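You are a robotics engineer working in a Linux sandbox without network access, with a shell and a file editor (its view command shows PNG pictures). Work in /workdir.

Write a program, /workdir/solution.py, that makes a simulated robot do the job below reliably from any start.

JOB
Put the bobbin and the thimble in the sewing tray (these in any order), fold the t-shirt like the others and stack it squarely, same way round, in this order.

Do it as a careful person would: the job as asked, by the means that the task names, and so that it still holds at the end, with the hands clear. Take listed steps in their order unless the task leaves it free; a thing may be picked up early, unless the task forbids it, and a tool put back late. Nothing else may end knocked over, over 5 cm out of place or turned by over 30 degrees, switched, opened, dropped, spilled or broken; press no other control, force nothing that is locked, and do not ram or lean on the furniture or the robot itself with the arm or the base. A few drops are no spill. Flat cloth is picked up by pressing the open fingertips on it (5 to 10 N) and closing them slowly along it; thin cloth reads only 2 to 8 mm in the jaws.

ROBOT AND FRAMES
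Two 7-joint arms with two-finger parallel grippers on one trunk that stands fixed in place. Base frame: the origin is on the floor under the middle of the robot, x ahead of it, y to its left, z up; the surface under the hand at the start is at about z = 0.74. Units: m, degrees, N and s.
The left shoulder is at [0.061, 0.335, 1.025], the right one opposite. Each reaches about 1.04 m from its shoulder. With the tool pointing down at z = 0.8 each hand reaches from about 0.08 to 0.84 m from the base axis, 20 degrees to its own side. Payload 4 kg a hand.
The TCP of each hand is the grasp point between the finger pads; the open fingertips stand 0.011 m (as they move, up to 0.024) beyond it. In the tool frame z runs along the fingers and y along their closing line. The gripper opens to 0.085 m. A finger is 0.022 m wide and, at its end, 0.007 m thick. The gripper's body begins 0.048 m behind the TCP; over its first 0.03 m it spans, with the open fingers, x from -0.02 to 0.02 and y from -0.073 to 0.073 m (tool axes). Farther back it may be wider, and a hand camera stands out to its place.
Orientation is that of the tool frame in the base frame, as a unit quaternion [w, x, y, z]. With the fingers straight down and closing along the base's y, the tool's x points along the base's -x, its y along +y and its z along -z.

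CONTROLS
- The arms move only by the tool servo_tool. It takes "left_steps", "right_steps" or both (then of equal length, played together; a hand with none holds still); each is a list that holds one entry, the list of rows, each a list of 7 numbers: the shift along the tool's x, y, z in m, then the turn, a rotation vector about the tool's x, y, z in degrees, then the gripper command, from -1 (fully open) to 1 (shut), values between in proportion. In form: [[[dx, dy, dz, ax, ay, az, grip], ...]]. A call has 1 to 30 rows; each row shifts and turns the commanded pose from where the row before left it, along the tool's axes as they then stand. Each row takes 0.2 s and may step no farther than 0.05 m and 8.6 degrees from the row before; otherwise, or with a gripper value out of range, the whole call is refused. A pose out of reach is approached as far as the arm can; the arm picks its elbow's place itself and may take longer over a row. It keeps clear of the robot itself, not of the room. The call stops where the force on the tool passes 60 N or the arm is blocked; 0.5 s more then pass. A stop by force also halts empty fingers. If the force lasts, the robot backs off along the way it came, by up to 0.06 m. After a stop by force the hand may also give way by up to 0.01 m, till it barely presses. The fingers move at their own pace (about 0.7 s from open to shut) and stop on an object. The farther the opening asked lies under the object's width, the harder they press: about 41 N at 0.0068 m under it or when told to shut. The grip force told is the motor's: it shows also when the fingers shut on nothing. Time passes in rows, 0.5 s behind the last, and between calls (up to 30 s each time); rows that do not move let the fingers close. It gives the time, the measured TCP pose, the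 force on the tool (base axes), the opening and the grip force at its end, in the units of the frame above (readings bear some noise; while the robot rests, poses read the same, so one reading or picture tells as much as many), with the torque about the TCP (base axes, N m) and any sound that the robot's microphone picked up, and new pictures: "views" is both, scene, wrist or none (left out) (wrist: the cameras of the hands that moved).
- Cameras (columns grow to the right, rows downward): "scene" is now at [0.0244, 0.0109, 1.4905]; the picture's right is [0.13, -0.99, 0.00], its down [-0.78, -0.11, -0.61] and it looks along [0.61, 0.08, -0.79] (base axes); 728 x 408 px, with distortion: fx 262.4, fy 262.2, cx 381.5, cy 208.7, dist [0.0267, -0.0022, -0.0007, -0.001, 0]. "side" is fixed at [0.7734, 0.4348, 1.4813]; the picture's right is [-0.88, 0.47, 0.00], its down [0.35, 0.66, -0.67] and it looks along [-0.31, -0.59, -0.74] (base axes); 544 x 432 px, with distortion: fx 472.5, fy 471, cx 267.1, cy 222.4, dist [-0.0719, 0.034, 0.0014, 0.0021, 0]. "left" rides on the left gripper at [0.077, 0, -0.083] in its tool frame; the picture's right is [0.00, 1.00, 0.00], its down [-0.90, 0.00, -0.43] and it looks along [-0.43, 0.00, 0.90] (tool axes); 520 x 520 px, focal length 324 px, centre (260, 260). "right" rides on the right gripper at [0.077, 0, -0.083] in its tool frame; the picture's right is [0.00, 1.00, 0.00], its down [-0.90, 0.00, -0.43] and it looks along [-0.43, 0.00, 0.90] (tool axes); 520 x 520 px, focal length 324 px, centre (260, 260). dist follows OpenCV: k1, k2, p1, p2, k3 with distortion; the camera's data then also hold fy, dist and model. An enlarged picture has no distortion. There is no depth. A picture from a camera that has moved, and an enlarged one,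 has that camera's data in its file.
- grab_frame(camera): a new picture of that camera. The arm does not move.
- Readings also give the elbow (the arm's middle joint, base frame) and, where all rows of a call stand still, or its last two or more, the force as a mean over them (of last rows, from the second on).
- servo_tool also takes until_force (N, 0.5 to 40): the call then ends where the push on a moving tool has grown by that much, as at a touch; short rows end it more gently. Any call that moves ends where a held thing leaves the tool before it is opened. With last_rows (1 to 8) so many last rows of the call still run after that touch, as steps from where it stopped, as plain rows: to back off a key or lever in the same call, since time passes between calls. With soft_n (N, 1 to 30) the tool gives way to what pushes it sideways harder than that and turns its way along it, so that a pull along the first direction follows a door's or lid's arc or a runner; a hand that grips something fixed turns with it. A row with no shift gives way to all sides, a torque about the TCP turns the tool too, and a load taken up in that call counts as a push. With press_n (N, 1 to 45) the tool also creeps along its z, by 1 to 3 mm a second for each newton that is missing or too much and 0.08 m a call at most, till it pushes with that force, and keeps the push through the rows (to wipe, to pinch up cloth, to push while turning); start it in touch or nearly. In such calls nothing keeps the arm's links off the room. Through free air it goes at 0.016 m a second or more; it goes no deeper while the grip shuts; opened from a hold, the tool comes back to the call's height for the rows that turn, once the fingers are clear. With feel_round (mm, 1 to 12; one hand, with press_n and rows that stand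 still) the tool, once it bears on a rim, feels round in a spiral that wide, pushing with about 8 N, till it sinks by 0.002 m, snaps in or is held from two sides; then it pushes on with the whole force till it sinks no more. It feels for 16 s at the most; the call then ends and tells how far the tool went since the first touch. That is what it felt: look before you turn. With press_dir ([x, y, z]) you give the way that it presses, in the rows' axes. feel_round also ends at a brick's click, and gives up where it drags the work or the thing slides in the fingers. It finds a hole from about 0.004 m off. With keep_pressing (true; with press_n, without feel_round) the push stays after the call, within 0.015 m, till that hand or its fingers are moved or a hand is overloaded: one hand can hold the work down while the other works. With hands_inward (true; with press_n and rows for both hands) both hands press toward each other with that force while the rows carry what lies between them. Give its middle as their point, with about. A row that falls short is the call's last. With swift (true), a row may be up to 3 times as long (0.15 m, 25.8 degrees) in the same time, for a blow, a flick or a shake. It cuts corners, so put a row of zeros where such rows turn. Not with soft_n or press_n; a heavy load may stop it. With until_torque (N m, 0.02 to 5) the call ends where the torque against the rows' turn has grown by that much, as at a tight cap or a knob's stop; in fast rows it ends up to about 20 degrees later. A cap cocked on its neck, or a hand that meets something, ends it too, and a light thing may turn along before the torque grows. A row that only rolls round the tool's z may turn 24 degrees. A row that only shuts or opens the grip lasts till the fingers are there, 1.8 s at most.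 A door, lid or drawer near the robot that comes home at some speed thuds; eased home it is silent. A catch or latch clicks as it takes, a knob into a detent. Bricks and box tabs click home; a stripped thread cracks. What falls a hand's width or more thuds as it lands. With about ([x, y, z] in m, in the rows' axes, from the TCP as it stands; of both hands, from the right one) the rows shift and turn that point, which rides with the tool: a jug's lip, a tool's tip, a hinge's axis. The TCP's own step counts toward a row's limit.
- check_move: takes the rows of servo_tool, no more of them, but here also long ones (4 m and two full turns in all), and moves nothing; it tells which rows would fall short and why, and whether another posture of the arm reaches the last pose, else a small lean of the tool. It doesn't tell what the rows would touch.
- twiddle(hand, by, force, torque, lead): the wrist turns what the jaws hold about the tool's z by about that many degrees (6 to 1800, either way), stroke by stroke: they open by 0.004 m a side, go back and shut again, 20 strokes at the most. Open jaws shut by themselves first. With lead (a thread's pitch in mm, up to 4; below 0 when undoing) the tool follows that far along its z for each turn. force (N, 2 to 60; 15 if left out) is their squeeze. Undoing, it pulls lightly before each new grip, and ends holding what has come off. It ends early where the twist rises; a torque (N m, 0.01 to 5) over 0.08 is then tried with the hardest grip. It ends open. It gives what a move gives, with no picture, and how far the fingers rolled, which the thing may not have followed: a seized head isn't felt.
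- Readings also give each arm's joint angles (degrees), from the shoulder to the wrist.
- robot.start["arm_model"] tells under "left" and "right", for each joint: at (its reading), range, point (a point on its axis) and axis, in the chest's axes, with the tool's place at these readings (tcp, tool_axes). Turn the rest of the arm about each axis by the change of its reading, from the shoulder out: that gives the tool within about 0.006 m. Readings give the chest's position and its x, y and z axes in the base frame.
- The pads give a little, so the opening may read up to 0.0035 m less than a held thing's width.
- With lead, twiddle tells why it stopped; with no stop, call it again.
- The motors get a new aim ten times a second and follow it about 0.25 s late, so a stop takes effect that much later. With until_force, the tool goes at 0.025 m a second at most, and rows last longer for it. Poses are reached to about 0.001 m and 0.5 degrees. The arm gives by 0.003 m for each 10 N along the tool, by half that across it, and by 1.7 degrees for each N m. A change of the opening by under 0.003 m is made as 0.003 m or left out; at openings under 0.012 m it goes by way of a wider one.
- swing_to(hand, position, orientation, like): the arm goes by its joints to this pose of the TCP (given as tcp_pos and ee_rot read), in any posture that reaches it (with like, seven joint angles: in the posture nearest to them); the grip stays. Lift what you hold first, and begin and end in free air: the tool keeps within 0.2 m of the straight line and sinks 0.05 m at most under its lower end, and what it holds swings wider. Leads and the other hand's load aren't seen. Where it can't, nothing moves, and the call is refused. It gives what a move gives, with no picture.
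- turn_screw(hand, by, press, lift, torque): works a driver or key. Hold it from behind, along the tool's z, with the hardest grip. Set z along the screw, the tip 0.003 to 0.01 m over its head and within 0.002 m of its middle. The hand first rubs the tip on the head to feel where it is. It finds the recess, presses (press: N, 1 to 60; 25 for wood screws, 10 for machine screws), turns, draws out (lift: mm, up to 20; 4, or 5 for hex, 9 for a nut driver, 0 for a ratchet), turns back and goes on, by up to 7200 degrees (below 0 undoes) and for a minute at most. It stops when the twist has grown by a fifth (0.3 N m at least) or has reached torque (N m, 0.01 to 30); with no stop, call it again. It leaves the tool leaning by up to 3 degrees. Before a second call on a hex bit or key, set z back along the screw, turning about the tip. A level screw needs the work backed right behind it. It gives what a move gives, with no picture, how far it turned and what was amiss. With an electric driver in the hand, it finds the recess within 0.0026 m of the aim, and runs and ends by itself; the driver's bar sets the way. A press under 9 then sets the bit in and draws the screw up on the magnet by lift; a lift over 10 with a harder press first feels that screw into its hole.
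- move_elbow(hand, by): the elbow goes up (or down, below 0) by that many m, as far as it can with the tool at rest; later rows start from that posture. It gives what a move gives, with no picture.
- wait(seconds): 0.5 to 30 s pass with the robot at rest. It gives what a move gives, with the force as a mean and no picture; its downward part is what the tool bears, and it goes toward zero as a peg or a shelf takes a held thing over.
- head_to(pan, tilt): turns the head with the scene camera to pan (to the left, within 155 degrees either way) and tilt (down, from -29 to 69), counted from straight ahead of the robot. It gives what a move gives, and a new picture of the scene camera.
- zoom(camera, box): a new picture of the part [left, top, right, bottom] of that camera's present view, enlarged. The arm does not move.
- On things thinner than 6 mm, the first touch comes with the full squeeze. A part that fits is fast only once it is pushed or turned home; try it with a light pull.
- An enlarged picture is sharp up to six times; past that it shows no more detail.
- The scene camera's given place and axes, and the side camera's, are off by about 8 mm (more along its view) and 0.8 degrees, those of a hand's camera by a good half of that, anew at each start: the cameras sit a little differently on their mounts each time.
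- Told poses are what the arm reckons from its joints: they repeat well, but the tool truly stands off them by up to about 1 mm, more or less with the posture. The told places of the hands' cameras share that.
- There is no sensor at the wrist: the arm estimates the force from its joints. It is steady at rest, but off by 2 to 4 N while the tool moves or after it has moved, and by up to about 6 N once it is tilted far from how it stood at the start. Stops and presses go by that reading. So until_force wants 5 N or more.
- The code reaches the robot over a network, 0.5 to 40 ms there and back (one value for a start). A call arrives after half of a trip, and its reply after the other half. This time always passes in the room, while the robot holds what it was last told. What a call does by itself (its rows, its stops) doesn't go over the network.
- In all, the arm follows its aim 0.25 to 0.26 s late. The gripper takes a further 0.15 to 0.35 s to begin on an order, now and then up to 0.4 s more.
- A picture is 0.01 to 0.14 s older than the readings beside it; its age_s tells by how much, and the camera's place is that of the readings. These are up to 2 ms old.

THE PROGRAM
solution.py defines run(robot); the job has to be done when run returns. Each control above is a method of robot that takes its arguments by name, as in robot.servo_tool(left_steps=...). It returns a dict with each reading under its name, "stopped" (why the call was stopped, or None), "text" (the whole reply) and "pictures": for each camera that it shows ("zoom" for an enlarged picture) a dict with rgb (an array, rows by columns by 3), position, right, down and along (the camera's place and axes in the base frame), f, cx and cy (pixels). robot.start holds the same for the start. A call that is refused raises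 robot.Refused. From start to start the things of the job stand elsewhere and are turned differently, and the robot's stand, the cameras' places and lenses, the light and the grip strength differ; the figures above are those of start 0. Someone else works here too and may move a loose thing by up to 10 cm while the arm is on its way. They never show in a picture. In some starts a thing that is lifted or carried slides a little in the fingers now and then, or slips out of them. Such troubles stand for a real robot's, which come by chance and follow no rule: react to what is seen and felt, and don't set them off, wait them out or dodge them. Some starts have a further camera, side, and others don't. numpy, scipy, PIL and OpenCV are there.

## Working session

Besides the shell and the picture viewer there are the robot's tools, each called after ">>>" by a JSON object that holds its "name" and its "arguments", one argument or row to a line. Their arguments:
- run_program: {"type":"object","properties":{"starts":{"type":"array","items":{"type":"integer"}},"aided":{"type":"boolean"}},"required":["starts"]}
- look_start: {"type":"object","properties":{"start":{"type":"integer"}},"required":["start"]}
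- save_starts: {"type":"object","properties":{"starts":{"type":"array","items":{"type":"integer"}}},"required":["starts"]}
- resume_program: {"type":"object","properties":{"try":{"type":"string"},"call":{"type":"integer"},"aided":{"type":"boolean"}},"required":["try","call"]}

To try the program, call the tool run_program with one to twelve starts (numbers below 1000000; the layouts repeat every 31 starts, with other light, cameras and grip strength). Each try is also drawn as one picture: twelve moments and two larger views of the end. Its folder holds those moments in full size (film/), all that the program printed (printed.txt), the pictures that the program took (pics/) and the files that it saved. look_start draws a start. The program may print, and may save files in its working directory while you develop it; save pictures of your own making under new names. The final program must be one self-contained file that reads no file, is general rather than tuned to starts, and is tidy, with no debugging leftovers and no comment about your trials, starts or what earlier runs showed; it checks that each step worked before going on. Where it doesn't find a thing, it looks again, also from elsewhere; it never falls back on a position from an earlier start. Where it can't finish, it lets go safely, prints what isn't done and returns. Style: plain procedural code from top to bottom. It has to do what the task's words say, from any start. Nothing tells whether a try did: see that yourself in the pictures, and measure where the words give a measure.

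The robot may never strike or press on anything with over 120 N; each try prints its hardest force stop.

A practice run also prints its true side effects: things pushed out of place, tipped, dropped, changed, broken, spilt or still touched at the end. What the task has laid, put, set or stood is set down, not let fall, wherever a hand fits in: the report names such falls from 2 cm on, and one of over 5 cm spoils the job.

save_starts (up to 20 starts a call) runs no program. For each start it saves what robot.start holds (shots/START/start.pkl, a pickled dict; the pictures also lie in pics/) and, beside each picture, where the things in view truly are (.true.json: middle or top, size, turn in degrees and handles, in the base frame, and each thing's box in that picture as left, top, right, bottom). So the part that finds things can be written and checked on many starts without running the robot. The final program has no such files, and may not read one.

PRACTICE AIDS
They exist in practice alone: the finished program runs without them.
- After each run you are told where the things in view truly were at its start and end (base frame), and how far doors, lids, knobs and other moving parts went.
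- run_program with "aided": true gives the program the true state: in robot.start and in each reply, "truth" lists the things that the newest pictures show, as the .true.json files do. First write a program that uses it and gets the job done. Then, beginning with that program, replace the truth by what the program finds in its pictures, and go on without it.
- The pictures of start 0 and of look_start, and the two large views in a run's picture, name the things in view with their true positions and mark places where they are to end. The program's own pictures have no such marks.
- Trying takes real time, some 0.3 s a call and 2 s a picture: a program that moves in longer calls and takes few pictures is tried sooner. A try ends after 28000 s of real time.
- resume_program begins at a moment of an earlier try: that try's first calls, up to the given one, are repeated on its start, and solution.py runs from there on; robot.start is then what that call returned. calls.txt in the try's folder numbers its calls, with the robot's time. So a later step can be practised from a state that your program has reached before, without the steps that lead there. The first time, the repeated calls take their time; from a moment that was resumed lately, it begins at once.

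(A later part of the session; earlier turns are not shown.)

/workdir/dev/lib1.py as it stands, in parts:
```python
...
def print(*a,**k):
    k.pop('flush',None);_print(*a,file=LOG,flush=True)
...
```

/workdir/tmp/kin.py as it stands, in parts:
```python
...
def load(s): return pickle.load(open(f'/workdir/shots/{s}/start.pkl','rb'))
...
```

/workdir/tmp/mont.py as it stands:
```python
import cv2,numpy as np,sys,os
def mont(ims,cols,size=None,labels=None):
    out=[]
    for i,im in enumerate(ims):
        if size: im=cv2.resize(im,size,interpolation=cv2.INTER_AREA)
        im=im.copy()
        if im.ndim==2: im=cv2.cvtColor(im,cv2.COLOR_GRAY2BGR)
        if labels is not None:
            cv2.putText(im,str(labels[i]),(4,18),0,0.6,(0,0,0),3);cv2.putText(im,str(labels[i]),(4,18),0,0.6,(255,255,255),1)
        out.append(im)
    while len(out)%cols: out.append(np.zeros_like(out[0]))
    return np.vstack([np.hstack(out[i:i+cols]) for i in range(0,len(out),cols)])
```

```bash
cd /workdir && cat tmp/v.py tmp/last.py; python3 - <<'E'
import glob,cv2,numpy as np,re
rows=[]
for k in range(20):
    fs=sorted(glob.glob('runs/018_start*/p%02d_*.png'%k))
    ims=[cv2.imread(f) for f in fs][:5]
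    while len(ims)<5: ims.append(np.zeros((160,180,3),np.uint8))
    r=np.hstack(ims);cv2.putText(r,str(k),(3,20),0,0.7,(0,0,255),2);rows.append(r)
a=np.hstack([np.vstack(rows[:10]),np.vstack(rows[10:])])
cv2.imwrite('tmp/a.png',a)
E
python3 - <<'E'
import glob,cv2,numpy as np
ims=[cv2.imread(f) for f in sorted(glob.glob('/workdir/runs/018_start*/f0.png'))]
cv2.imwrite('/workdir/tmp/b.png',np.vstack([np.hstack(ims[:3]),np.hstack(ims[3:6])]))
E
```

```text
import sys; sys.path.insert(0,'/workdir/tmp')
from mont import *
import glob
# usage: v.py run pattern cols size
run=sorted(glob.glob(f'/workdir/runs/{sys.argv[1]}*'))[-1]
fs=[]
for p in sys.argv[2].split(','): fs+=sorted(glob.glob(f'{run}/{p}.png'))+sorted(glob.glob(f'{run}/{p}.jpg'))
if len(sys.argv)>5: fs=sorted(fs)
cols=int(sys.argv[3]);sz=int(sys.argv[4])
ims=[]
for f in fs:
    im=cv2.imread(f);h,w=im.shape[:2];k=sz/max(h,w)
    im=cv2.resize(im,(int(round(w*k)),int(round(h*k))),interpolation=cv2.INTER_AREA if k<1 else cv2.INTER_CUBIC);ims.append(im)
H=max(i.shape[0] for i in ims);W=max(i.shape[1] for i in ims)
ims=[cv2.copyMakeBorder(i,0,H-i.shape[0],0,W-i.shape[1],0) for i in ims]
cv2.imwrite('/workdir/tmp/a.png',mont(ims,cols,None,[os.path.basename(f)[:-4] for f in fs]))
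import sys; sys.path.insert(0,'/workdir/tmp')
from mont import *
import glob
# last.py run pattern cols size [index]
idx=int(sys.argv[5]) if len(sys.argv)>5 else -1
runs=sorted(glob.glob(f'/workdir/runs/{sys.argv[1]}_*'),key=lambda r:int(r.split('start')[-1]))
ims=[];lab=[];sz=int(sys.argv[4])
for r in runs:
  for pat in sys.argv[2].split(','):
    fs=sorted(glob.glob(f'{r}/{pat}.png')+glob.glob(f'{r}/{pat}.jpg'))
    if not fs: 
        ims.append(np.zeros((8,8,3),np.uint8));lab.append('');continue
    im=cv2.imread(fs[max(idx,-len(fs))]);h,w=im.shape[:2];k=sz/max(h,w)
    ims.append(cv2.resize(im,(int(round(w*k)),int(round(h*k))),interpolation=cv2.INTER_AREA));lab.append(r.split('start')[-1]+' '+os.path.basename(fs[max(idx,-len(fs))])[:-4])
H=max(i.shape[0] for i in ims);W=max(i.shape[1] for i in ims)
ims=[cv2.copyMakeBorder(i,0,H-i.shape[0],0,W-i.shape[1],0) for i in ims]
cv2.imwrite('/workdir/tmp/a.png',mont(ims,int(sys.argv[3]),None,lab))
```

View /workdir/tmp/a.png

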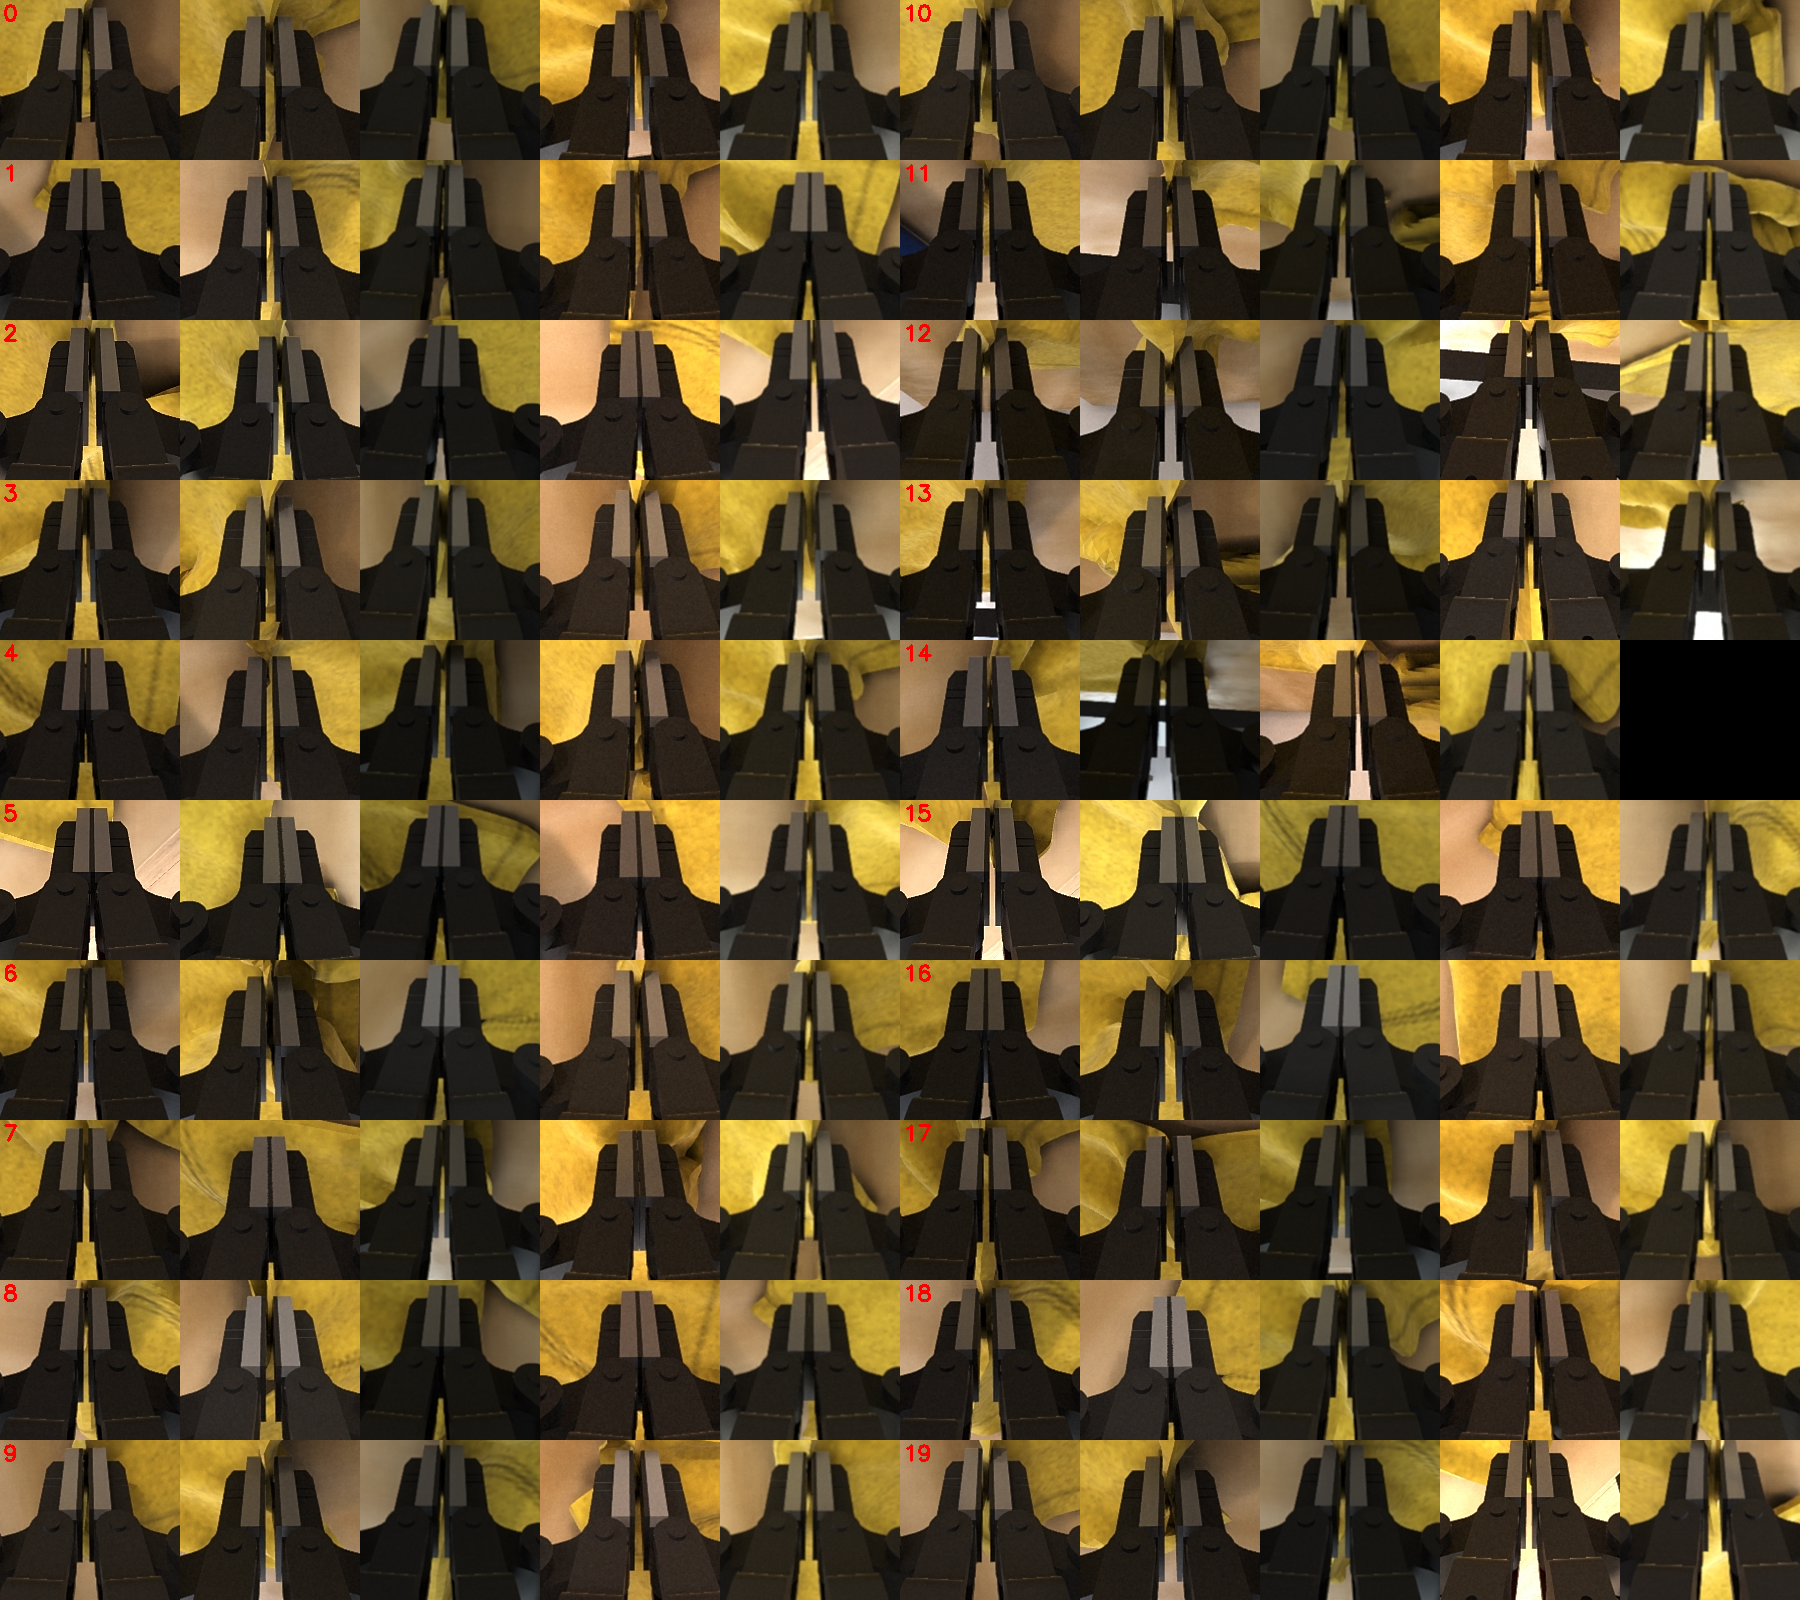

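View /workdir/tmp/b.png

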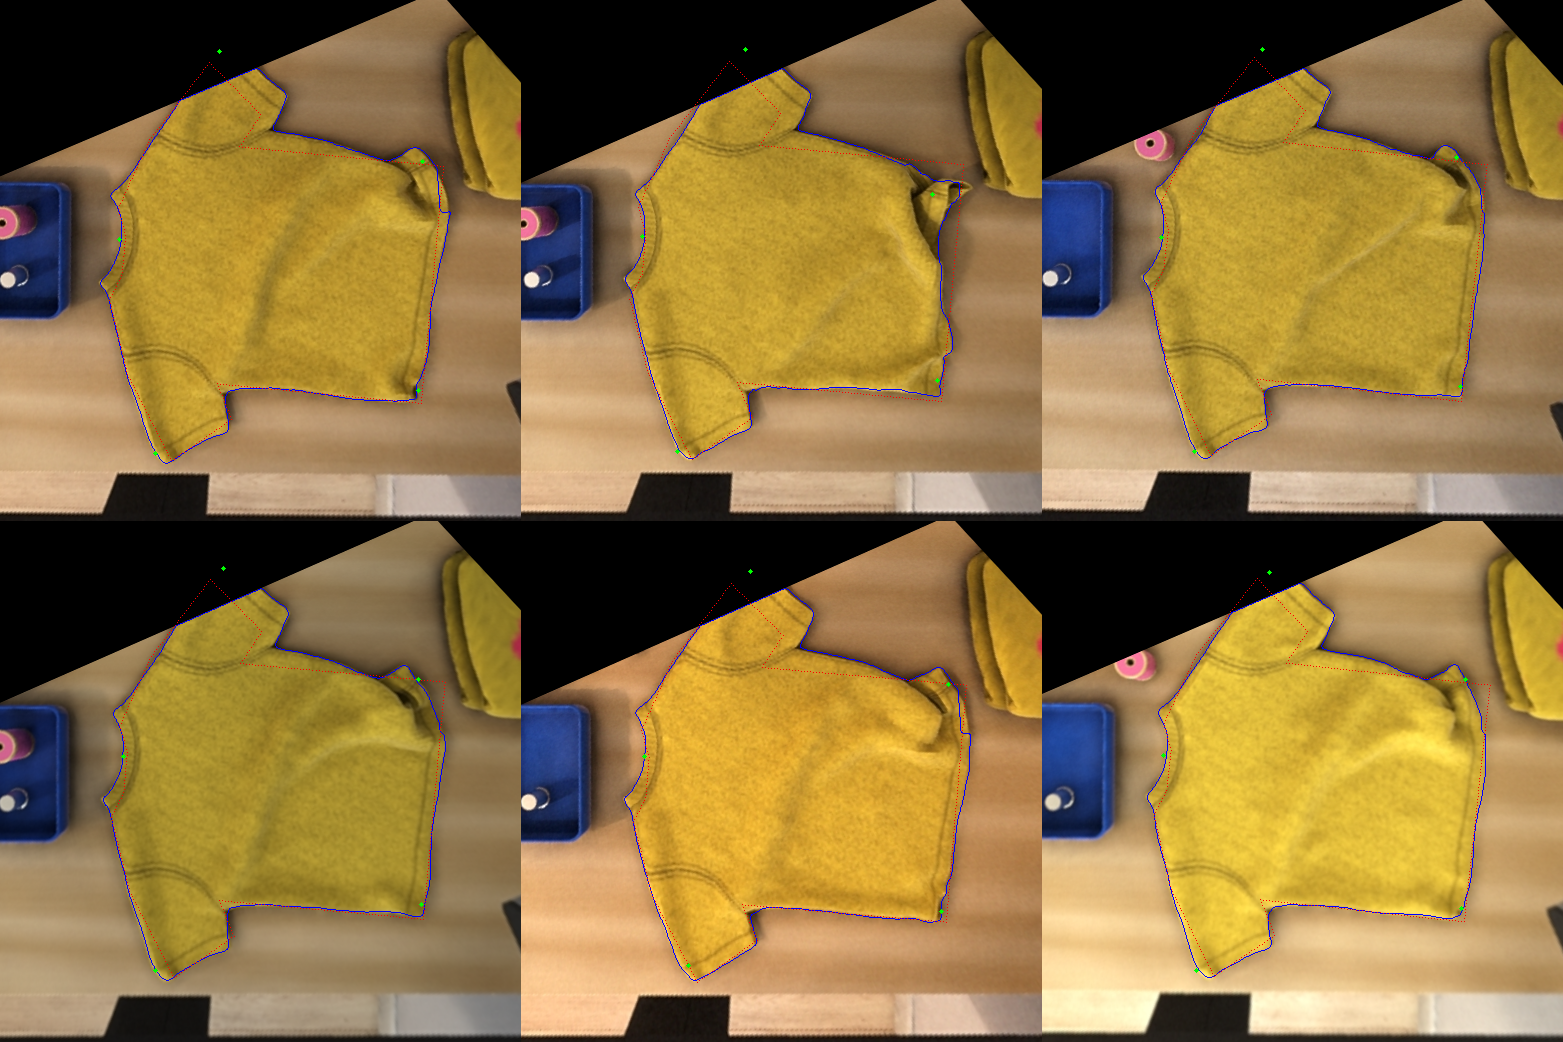

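```bash
cd /workdir && cat tmp/t3.py tmp/t4.py | head -70; python3 tmp/t3.py; python3 tmp/t4.py; python3 -c "
import json
d=json.load(open('shots/6/pics/000_scene.true.json'))
for t in (d if isinstance(d,list) else d['things']): print(t)
"
```

```text
import sys;sys.path.insert(0,'tmp')
import kin,json,numpy as np,cv2
U=lambda a:np.array([np.cos(np.radians(a)),np.sin(np.radians(a))])
ims=[]
for s in range(31):
    t=kin.truth(s);st=kin.load(s)
    sh=np.array(st['arm_model']['left']['point'][1])+st['chest position']
    p=t.get('folded baby t-shirt');ho=t.get('upright holder');tr=t.get('sewing tray');h=t['baby t-shirt']
    if not p: print(s,'nopile');continue
    c=np.array(p['centre'][:2]);a=(p['yaw']+90+90)%180-90;u=U(a);v=U(a+90)
    d=[np.linalg.norm(np.r_[c+i*0.075*u+j*0.07*v,0.79]-sh) for i,j in((-1,1),(1,1),(-1,-1),(1,-1))]
    print(s,'pile',c,'dir %.0f'%a,'NL FL NR FR',np.round(d,2),'heap',h['centre'][:2],'tray',tr and tr['centre'][:2],'front %.2f wall %.2f yaw %.0f'%(ho['centre'][0]-0.21,ho['centre'][1]-0.79,ho['yaw']) if ho else '')
print(sh,st['arm_model']['left'])
import sys;sys.path.insert(0,'tmp')
import kin,numpy as np,cv2
from mont import mont
ims=[];L=[int(x) for x in sys.argv[1:]]
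for s in L:
    st=kin.load(s);box=(0.15,1.1,-0.8,0.7);res=0.003
    im=kin.ortho(st['pictures']['scene'],*box,res)
    if 'side' in st['pictures']:
        b=kin.ortho(st['pictures']['side'],*box,res);m=(b.sum(2)>0)&((im.sum(2)==0)|(im.max(2)<70));im[m]=b[m]
    P=lambda x,y:(int((box[3]-y)/res),int((box[1]-x)/res))
    for r in(0.72,0.89,1.02): cv2.circle(im,P(0.06,0.335),int(r/res),(0,255,0),1)
    for r in(0.3,0.72): cv2.circle(im,P(0.06,-0.335),int(r/res),(255,0,0),1)
    ims.append(im)
cv2.imwrite('tmp/a.png',mont(ims,3,None,[str(s) for s in L]))
0 nopile
1 pile [ 0.507 -0.346] dir 24 NL FL NR FR [0.77 0.8  0.91 0.93] heap [0.579, -0.047] tray [0.532, 0.14] front 0.30 wall -0.50 yaw 0
2 pile [ 0.496 -0.361] dir 4 NL FL NR FR [0.76 0.83 0.88 0.95] heap [0.55, -0.131] tray [0.432, 0.14] front 0.20 wall -0.50 yaw 0
3 pile [ 0.492 -0.349] dir -3 NL FL NR FR [0.75 0.84 0.86 0.94] heap [0.488, -0.17] tray [0.432, 0.14] front 0.20 wall -0.50 yaw 0
4 pile [ 0.609 -0.388] dir -22 NL FL NR FR [0.84 0.97 0.92 1.04] heap [0.703, -0.172] tray [0.632, 0.09] front 0.40 wall -0.55 yaw 0
5 pile [ 0.601 -0.376] dir 3 NL FL NR FR [0.83 0.91 0.94 1.02] heap [0.574, -0.179] tray [0.482, 0.09] front 0.25 wall -0.55 yaw 0
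6 pile [ 0.78  -0.457] dir 14 NL FL NR FR [1.   1.07 1.12 1.19] heap [0.715, -0.252] tray [0.632, 0.04] front 0.40 wall -0.60 yaw 0
7 pile [ 0.556 -0.402] dir 15 NL FL NR FR [0.83 0.88 0.96 1.01] heap [0.593, -0.136] tray [0.582, 0.09] front 0.35 wall -0.55 yaw 0
8 pile [ 0.698 -0.453] dir -2 NL FL NR FR [0.94 1.04 1.05 1.14] heap [0.751, -0.216] tray [0.682, 0.04] front 0.45 wall -0.60 yaw 0
9 pile [ 0.617 -0.396] dir 2 NL FL NR FR [0.85 0.94 0.97 1.05] heap [0.693, -0.075] tray [0.582, 0.14] front 0.35 wall -0.50 yaw 0
10 pile [ 0.65  -0.601] dir 34 NL FL NR FR [1.07 1.06 1.2  1.2 ] heap [0.596, -0.386] tray [0.528, -0.16] front 0.35 wall -0.75 yaw 0
11 pile [ 0.573 -0.333] dir -27 NL FL NR FR [0.78 0.92 0.84 0.97] heap [0.539, -0.112] tray [0.532, 0.14] front 0.30 wall -0.50 yaw 0
12 pile [ 0.633 -0.424] dir -17 NL FL NR FR [0.88 1.   0.96 1.08] heap [0.654, -0.223] tray [0.632, 0.04] front 0.40 wall -0.60 yaw 0
13 pile [ 0.48  -0.372] dir 17 NL FL NR FR [0.77 0.81 0.91 0.94] heap [0.516, -0.136] tray [0.296, 0.017] front 0.20 wall -0.50 yaw 0
14 nopile
15 nopile
16 pile [ 0.544 -0.496] dir 26 NL FL NR FR [0.92 0.93 1.05 1.06] heap [0.677, -0.275] tray [0.582, -0.01] front 0.35 wall -0.65 yaw 0
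17 pile [ 0.654 -0.332] dir 28 NL FL NR FR [0.84 0.88 0.98 1.01] heap [0.558, -0.14] tray [0.532, 0.14] front 0.30 wall -0.50 yaw 0
18 pile [ 0.544 -0.389] dir -10 NL FL NR FR [0.8  0.91 0.91 1.  ] heap [0.607, -0.162] tray [0.46, 0.06] front 0.30 wall -0.55 yaw 0
19 pile [ 0.453 -0.436] dir -2 NL FL NR FR [0.8  0.88 0.93 0.99] heap [0.557, -0.185] tray [0.482, 0.09] front 0.25 wall -0.55 yaw 0
20 pile [ 0.452 -0.389] dir 15 NL FL NR FR [0.78 0.81 0.91 0.94] heap [0.54, -0.131] tray [0.482, 0.09] front 0.25 wall -0.55 yaw 0
21 pile [ 0.533 -0.379] dir -26 NL FL NR FR [0.79 0.92 0.87 0.99] heap [0.571, -0.199] tray [0.482, 0.09] front 0.25 wall -0.55 yaw 0
22 pile [ 0.56  -0.446] dir 28 NL FL NR FR [0.89 0.9  1.02 1.03] heap [0.743, -0.249] tray [0.632, 0.04] front 0.40 wall -0.60 yaw 0
23 pile [ 0.667 -0.395] dir -31 NL FL NR FR [0.89 1.03 0.94 1.07] heap [0.731, -0.208] tray [0.514, 0.072] front 0.40 wall -0.55 yaw 0
24 pile [ 0.621 -0.421] dir 5 NL FL NR FR [0.87 0.95 0.99 1.07] heap [0.555, -0.17] tray [0.482, 0.09] front 0.25 wall -0.55 yaw 0
25 pile [ 0.58  -0.339] dir 24 NL FL NR FR [0.8  0.84 0.94 0.97] heap [0.705, -0.128] tray [0.632, 0.14] front 0.40 wall -0.50 yaw 0
26 pile [ 0.505 -0.335] dir 39 NL FL NR FR [0.78 0.77 0.91 0.9 ] heap [0.612, -0.065] tray [0.532, 0.14] front 0.30 wall -0.50 yaw 0
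27 pile [ 0.653 -0.345] dir -13 NL FL NR FR [0.83 0.96 0.92 1.03] heap [0.721, -0.152] tray [0.632, 0.14] front 0.40 wall -0.50 yaw 0
28 pile [ 0.589 -0.487] dir -21 NL FL NR FR [0.9  1.03 0.99 1.1 ] heap [0.578, -0.232] tray [0.482, -0.01] front 0.25 wall -0.65 yaw 0
29 pile [ 0.596 -0.312] dir -8 NL FL NR FR [0.77 0.89 0.87 0.97] heap [0.541, -0.134] tray [0.532, 0.14] front 0.30 wall -0.50 yaw 0
30 pile [ 0.702 -0.35 ] dir 11 NL FL NR FR [0.87 0.95 0.99 1.07] heap [0.634, -0.157] tray [0.515, 0.064] front 0.40 wall -0.50 yaw 0
[0.0593 0.3353 1.0247] {'at': [-6.67, 28.61, -38.52, 81.53, 17.89, 76.03, 147.22], 'range': [[-175.0, 175.0], [-126.0, 126.0], [-175.0, 175.0], [2.0, 145.0], [-175.0, 175.0], [-117.0, 117.0], [-175.0, 175.0]], 'point': [[0.06, 0.33, -0.1284], [0.0594, 0.3353, 0.0], [0.1587, 0.3534, 0.1847], [0.2558, 0.3597, 0.3713], [0.4231, 0.245, 0.3229], [0.5095, 0.1892, 0.2974], [0.5094, 0.189, 0.1299]], 'axis': [[0.0, 0.0, -1.0], [-0.1161, 0.9932, 0.0], [0.4755, 0.0556, 0.8779], [0.4522, 0.8406, -0.2982], [0.8164, -0.5248, -0.2412], [0.5407, 0.8412, -0.0001], [0.0002, -0.0002, -1.0]], 'slides': [False, False, False, False, False, False, False], 'tcp': [0.5095, 0.189, -0.0121], 'tool_axes': [[-1.0, -0.0008, -0.0002], [-0.0008, 1.0, -0.0002], [0.0002, -0.0002, -1.0]]}
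{'name': 'bobbin', 'centre': [0.608, -0.175, 0.759], 'size': [0.03, 0.03, 0.038], 'yaw': -174.0, 'tilt': 0, 'foot_top_z': [0.74, 0.778], 'box': [418, 185, 427, 197]}
{'name': 'tee tray', 'top': [0.632, 0.04, 0.744], 'size': [0.124, 0.094], 'yaw': 0.0}
{'name': 'thimble', 'centre': [0.417, -0.244, 0.751], 'size': [0.02, 0.02, 0.023], 'yaw': 21.0, 'tilt': 0, 'foot_top_z': [0.74, 0.763], 'box': [446, 232, 454, 240]}
{'name': 'baby t-shirt', 'centre': [0.715, -0.252, 0.763], 'corners': [[0.609, -0.286, 0.748], [0.762, -0.325, 0.742], [0.794, -0.208, 0.748], [0.701, -0.146, 0.743]], 'top_z': 0.81, 'own_corners': [[0.765, -0.307, 0.775], [0.614, -0.292, 0.742], [0.711, -0.155, 0.741], [0.786, -0.292, 0.767]], 'lies_open': 0.25, 'neck': [0.776, -0.305, 0.742], 'box': [412, 154, 464, 191]}
{'name': 'sewing tray', 'centre': [0.632, 0.04, 0.754], 'size': [0.13, 0.1, 0.028], 'yaw': 0.0, 'tilt': 0, 'foot_top_z': [0.74, 0.768], 'box': [352, 173, 379, 204]}
{'name': 'end cheek', 'centre': [0.555, 0.175, 0.771], 'size': [0.006, 0.074, 0.054], 'yaw': 0.0, 'tilt': 0, 'foot_top_z': [0.744, 0.798], 'box': [317, 197, 338, 206]}
{'name': 'reel divider', 'centre': [0.517, 0.19, 0.771], 'size': [0.006, 0.044, 0.054], 'yaw': 0.0, 'tilt': 0, 'foot_top_z': [0.744, 0.798], 'box': [317, 206, 329, 215]}
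{'name': 'reel divider', 'centre': [0.593, 0.19, 0.771], 'size': [0.006, 0.044, 0.054], 'yaw': 0.0, 'tilt': 0, 'foot_top_z': [0.744, 0.798], 'box': [319, 189, 331, 198]}
{'name': 'reel divider', 'centre': [0.631, 0.19, 0.771], 'size': [0.006, 0.044, 0.054], 'yaw': 0.0, 'tilt': 0, 'foot_top_z': [0.744, 0.798], 'box': [320, 181, 332, 190]}
{'name': 'end cheek', 'centre': [0.669, 0.175, 0.771], 'size': [0.006, 0.074, 0.054], 'yaw': 0.0, 'tilt': 0, 'foot_top_z': [0.744, 0.798], 'box': [321, 173, 341, 182]}
{'name': 'upright holder', 'centre': [0.612, 0.19, 0.747], 'size': [0.224, 0.064, 0.014], 'yaw': 0.0, 'tilt': 0, 'foot_top_z': [0.74, 0.754], 'box': [313, 172, 337, 221]}
{'name': 'reel divider', 'centre': [0.707, 0.19, 0.771], 'size': [0.006, 0.044, 0.054], 'yaw': 0.0, 'tilt': 0, 'foot_top_z': [0.744, 0.798], 'box': [322, 166, 333, 175]}
{'name': 'folded baby t-shirt', 'centre': [0.78, -0.457, 0.77], 'size': [0.163, 0.178, 0.02], 'yaw': -76.0, 'tilt': 0, 'foot_top_z': [0.76, 0.78], 'box': [461, 140, 510, 172]}Traceback (most recent call last):
  File "/workdir/tmp/t4.py", line 14, in <module>
    cv2.imwrite('tmp/a.png',mont(ims,3,None,[str(s) for s in L]))
                            ~~~~^^^^^^^^^^^^^^^^^^^^^^^^^^^^^^^^
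  File "/workdir/tmp/mont.py", line 12, in mont
    return np.vstack([np.hstack(out[i:i+cols]) for i in range(0,len(out),cols)])
           ~~~~~~~~~^^^^^^^^^^^^^^^^^^^^^^^^^^^^^^^^^^^^^^^^^^^^^^^^^^^^^^^^^^^^
    return _nx.concatenate(arrs, 0, dtype=dtype, casting=casting)
           ~~~~~~~~~~~~~~~^^^^^^^^^^^^^^^^^^^^^^^^^^^^^^^^^^^^^^^
ValueError: need at least one array to concatenate
```

```bash
cd /workdir && cat tmp/kin.py tmp/mont.py tmp/dry.py; python3 - <<'E'
import sys;sys.path.insert(0,'tmp')
from mont import *
import cv2
L=[0,3,6,10,13,14,15,23,26]
ims=[cv2.resize(cv2.imread(f'shots/{s}/pics/000_scene.png'),(640,359)) for s in L]
cv2.imwrite('tmp/a.png',mont(ims,3,None,[str(s) for s in L]))
E
```

```text
import pickle,numpy as np,cv2,json,glob
from scipy.spatial.transform import Rotation as Rot
def load(s): return pickle.load(open(f'/workdir/shots/{s}/start.pkl','rb'))
def truth(s):
    th={}
    for f in glob.glob(f'/workdir/shots/{s}/pics/*.true.json'):
        for t in json.load(open(f))['things']: th.setdefault(t['name'],t)
    return th
def fk(m,q,chest=np.array([0,0,1.0245])):
    R=np.eye(3);t=np.zeros(3);pts=[];axs=[]
    for p,a,d in zip(np.array(m['point']),np.array(m['axis']),np.radians(np.array(q)-m['at'])):
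        pts.append(R@p+t+chest);axs.append(R@a)
        Q=Rot.from_rotvec(a/np.linalg.norm(a)*d).as_matrix()
        t=R@(p-Q@p)+t;R=R@Q
    return np.array(pts),np.array(axs),R@np.array(m['tcp'])+t+chest,R@np.array(m['tool_axes']).T
def proj(c,P):
    d=np.atleast_2d(P)-c['position'];z=d@c['along'];x=d@c['right']/z;y=d@c['down']/z
    if 'dist' in c:
        k1,k2,p1,p2,k3=c['dist'];r2=x*x+y*y;k=1+k1*r2+k2*r2*r2+k3*r2**3
        x,y=x*k+2*p1*x*y+p2*(r2+2*x*x),y*k+p1*(r2+2*y*y)+2*p2*x*y
    return np.c_[c['cx']+c['f']*x,c['cy']+c.get('fy',c['f'])*y]
def ortho(c,x0,x1,y0,y1,res,z=0.74):
    xs=np.arange(x1,x0,-res);ys=np.arange(y1,y0,-res)
    X,Y=np.meshgrid(xs,ys,indexing='ij')
    u=proj(c,np.c_[X.ravel(),Y.ravel(),np.full(X.size,z)]).astype(np.float32)
    return cv2.remap(c['rgb'][...,::-1].copy(),u[:,0].reshape(X.shape),u[:,1].reshape(X.shape),cv2.INTER_LINEAR)
def grid(im,x0,x1,y0,y1,res,st=0.1):
    for x in np.arange(np.ceil(x0/st)*st,x1,st):
        r=int((x1-x)/res);cv2.line(im,(0,r),(im.shape[1],r),(255,255,0),1);cv2.putText(im,'%.2f'%x,(0,r-2),0,0.4,(255,255,255),1)
    for y in np.arange(np.ceil(y0/st)*st,y1,st):
        r=int((y1-y)/res);cv2.line(im,(r,0),(r,im.shape[0]),(255,255,0),1);cv2.putText(im,'%.2f'%y,(r+2,12),0,0.4,(255,255,255),1)
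    return im
def pic(run,name):
    run=sorted(glob.glob(f'/workdir/runs/{run}*'))[0]
    c=json.load(open(f'{run}/pics/{name}.json'))
    for k in('position','right','down','along'): c[k]=np.array(c[k])
    c['rgb']=cv2.imread(f'{run}/pics/{name}.png')[...,::-1].copy()
    return c
def ray(c,u):
    d=c['along']+c['right']*(u[0]-c['cx'])/c['f']+c['down']*(u[1]-c['cy'])/c.get('fy',c['f']);return d/np.linalg.norm(d)
def tri(obs):
    A=np.zeros((3,3));b=np.zeros(3)
    for c,u in obs:
        d=ray(c,u);M=np.eye(3)-np.outer(d,d);A+=M;b+=M@c['position']
    return np.linalg.solve(A,b)
def onz(c,u,z):
    d=ray(c,u);return c['position']+d*(z-c['position'][2])/d[2]
import cv2,numpy as np,sys,os
def mont(ims,cols,size=None,labels=None):
    out=[]
    for i,im in enumerate(ims):
        if size: im=cv2.resize(im,size,interpolation=cv2.INTER_AREA)
        im=im.copy()
        if im.ndim==2: im=cv2.cvtColor(im,cv2.COLOR_GRAY2BGR)
        if labels is not None:
            cv2.putText(im,str(labels[i]),(4,18),0,0.6,(0,0,0),3);cv2.putText(im,str(labels[i]),(4,18),0,0.6,(255,255,255),1)
        out.append(im)
    while len(out)%cols: out.append(np.zeros_like(out[0]))
    return np.vstack([np.hstack(out[i:i+cols]) for i in range(0,len(out),cols)])
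import sys,os,pickle,copy,json,glob
os.environ['DRY']='1'
exec(open('/workdir/solution.py').read())
sys.path.insert(0,'/workdir/tmp')
import kin
class Fake:
    class Refused(Exception): pass
    def __init__(s,n):
        s.start=kin.load(n);s.start.setdefault('stopped',None);s.start['truth']=list(kin.truth(n).values());s.r={k:v for k,v in s.start.items()}
    def set(s,h,q):
        _,_,p,R=chain(h,q);x,y,z,w=Rotation.from_matrix(R).as_quat()
        s.r=dict(s.r);s.r[h+'_joint angles']=q.round(1).tolist();s.r[h+'_tcp_pos']=p;s.r[h+'_ee_rot']=[w,x,y,z]
    def swing_to(s,hand,position,orientation,like): s.set(hand,np.array(like));return s.r
    def servo_tool(s,**k):
        for h in HANDS:
            if h+'_steps' not in k: continue
            p,R=pose(h);P=[];A=[]
            for row in k[h+'_steps'][0]:
                row=np.array(row)
                if norm(row[:3])>0.05 or norm(row[3:6])>8.6: raise s.Refused(str(row))
                p=p+R@row[:3];R=R@turn(np.radians(row[3:6]));P.append(p);A.append(R)
            s.set(h,follow(h,joints_of(h),np.array(P+P[-1:])[None],np.array(A+A[-1:])[None])[0,-1]);s.r[h+'_opening']=max(0.011,(1-row[6])*0.0425)
        s.r['time']+=0.5+0.2*len(P);s.r['stopped']=None
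        return s.r
for n in sys.argv[1:]:
    state.clear();run(Fake(int(n)))
```

View /workdir/tmp/a.png

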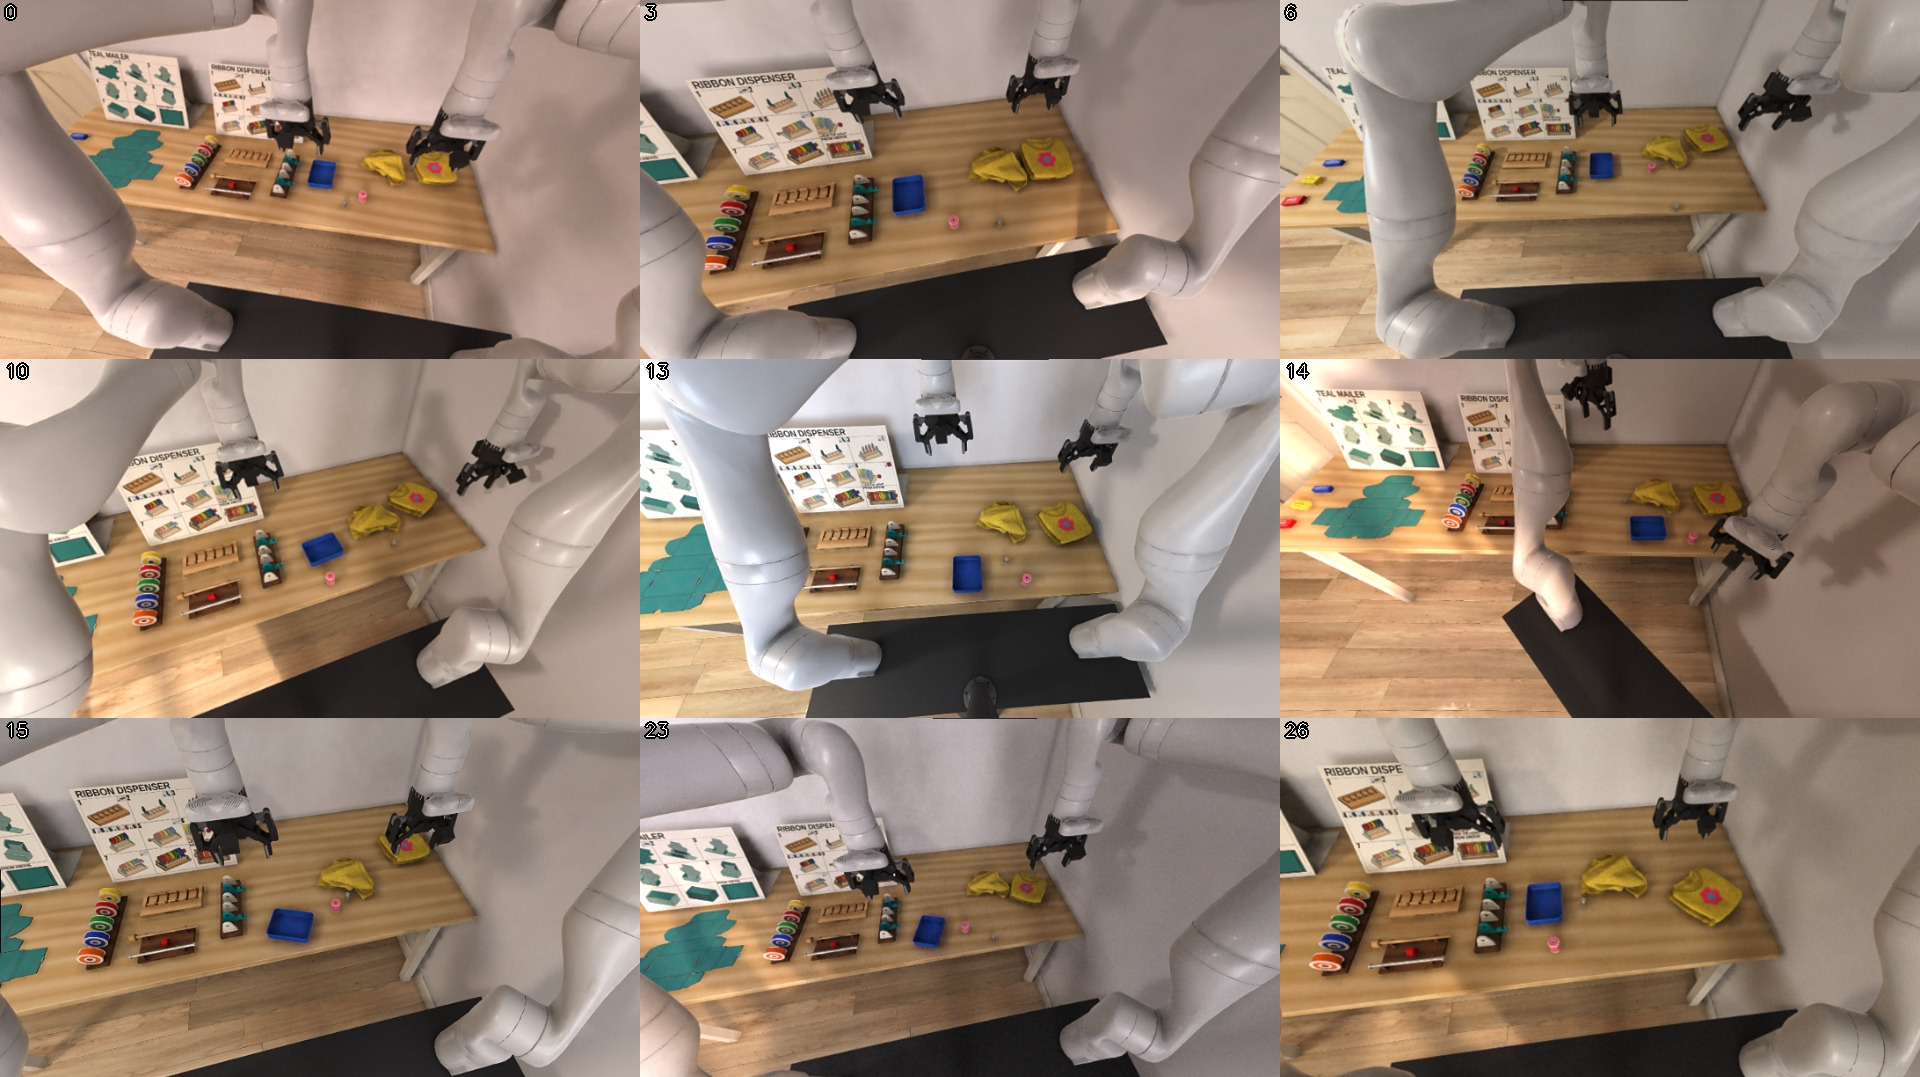

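```bash
cd /workdir && python3 tmp/last.py 017 's2,s2_side' 4 480 && cp tmp/a.png tmp/b.png && python3 - <<'E'
import sys;sys.path.insert(0,'tmp')
from mont import *
import cv2
ims=[];lab=[]
for s in (179,210):
    for n in ('h4_side','h5_side','h6_side','s4_side','s4'):
        ims.append(cv2.resize(cv2.imread(f'runs/017_start{s}/{n}.png'),(380,380)));lab.append(f'{s} {n}')
cv2.imwrite('tmp/a.png',mont(ims,5,None,lab))
im=cv2.imread('tmp/b.png');cv2.imwrite('tmp/b.png',im[:960])
E
```

```text
(no output)
```

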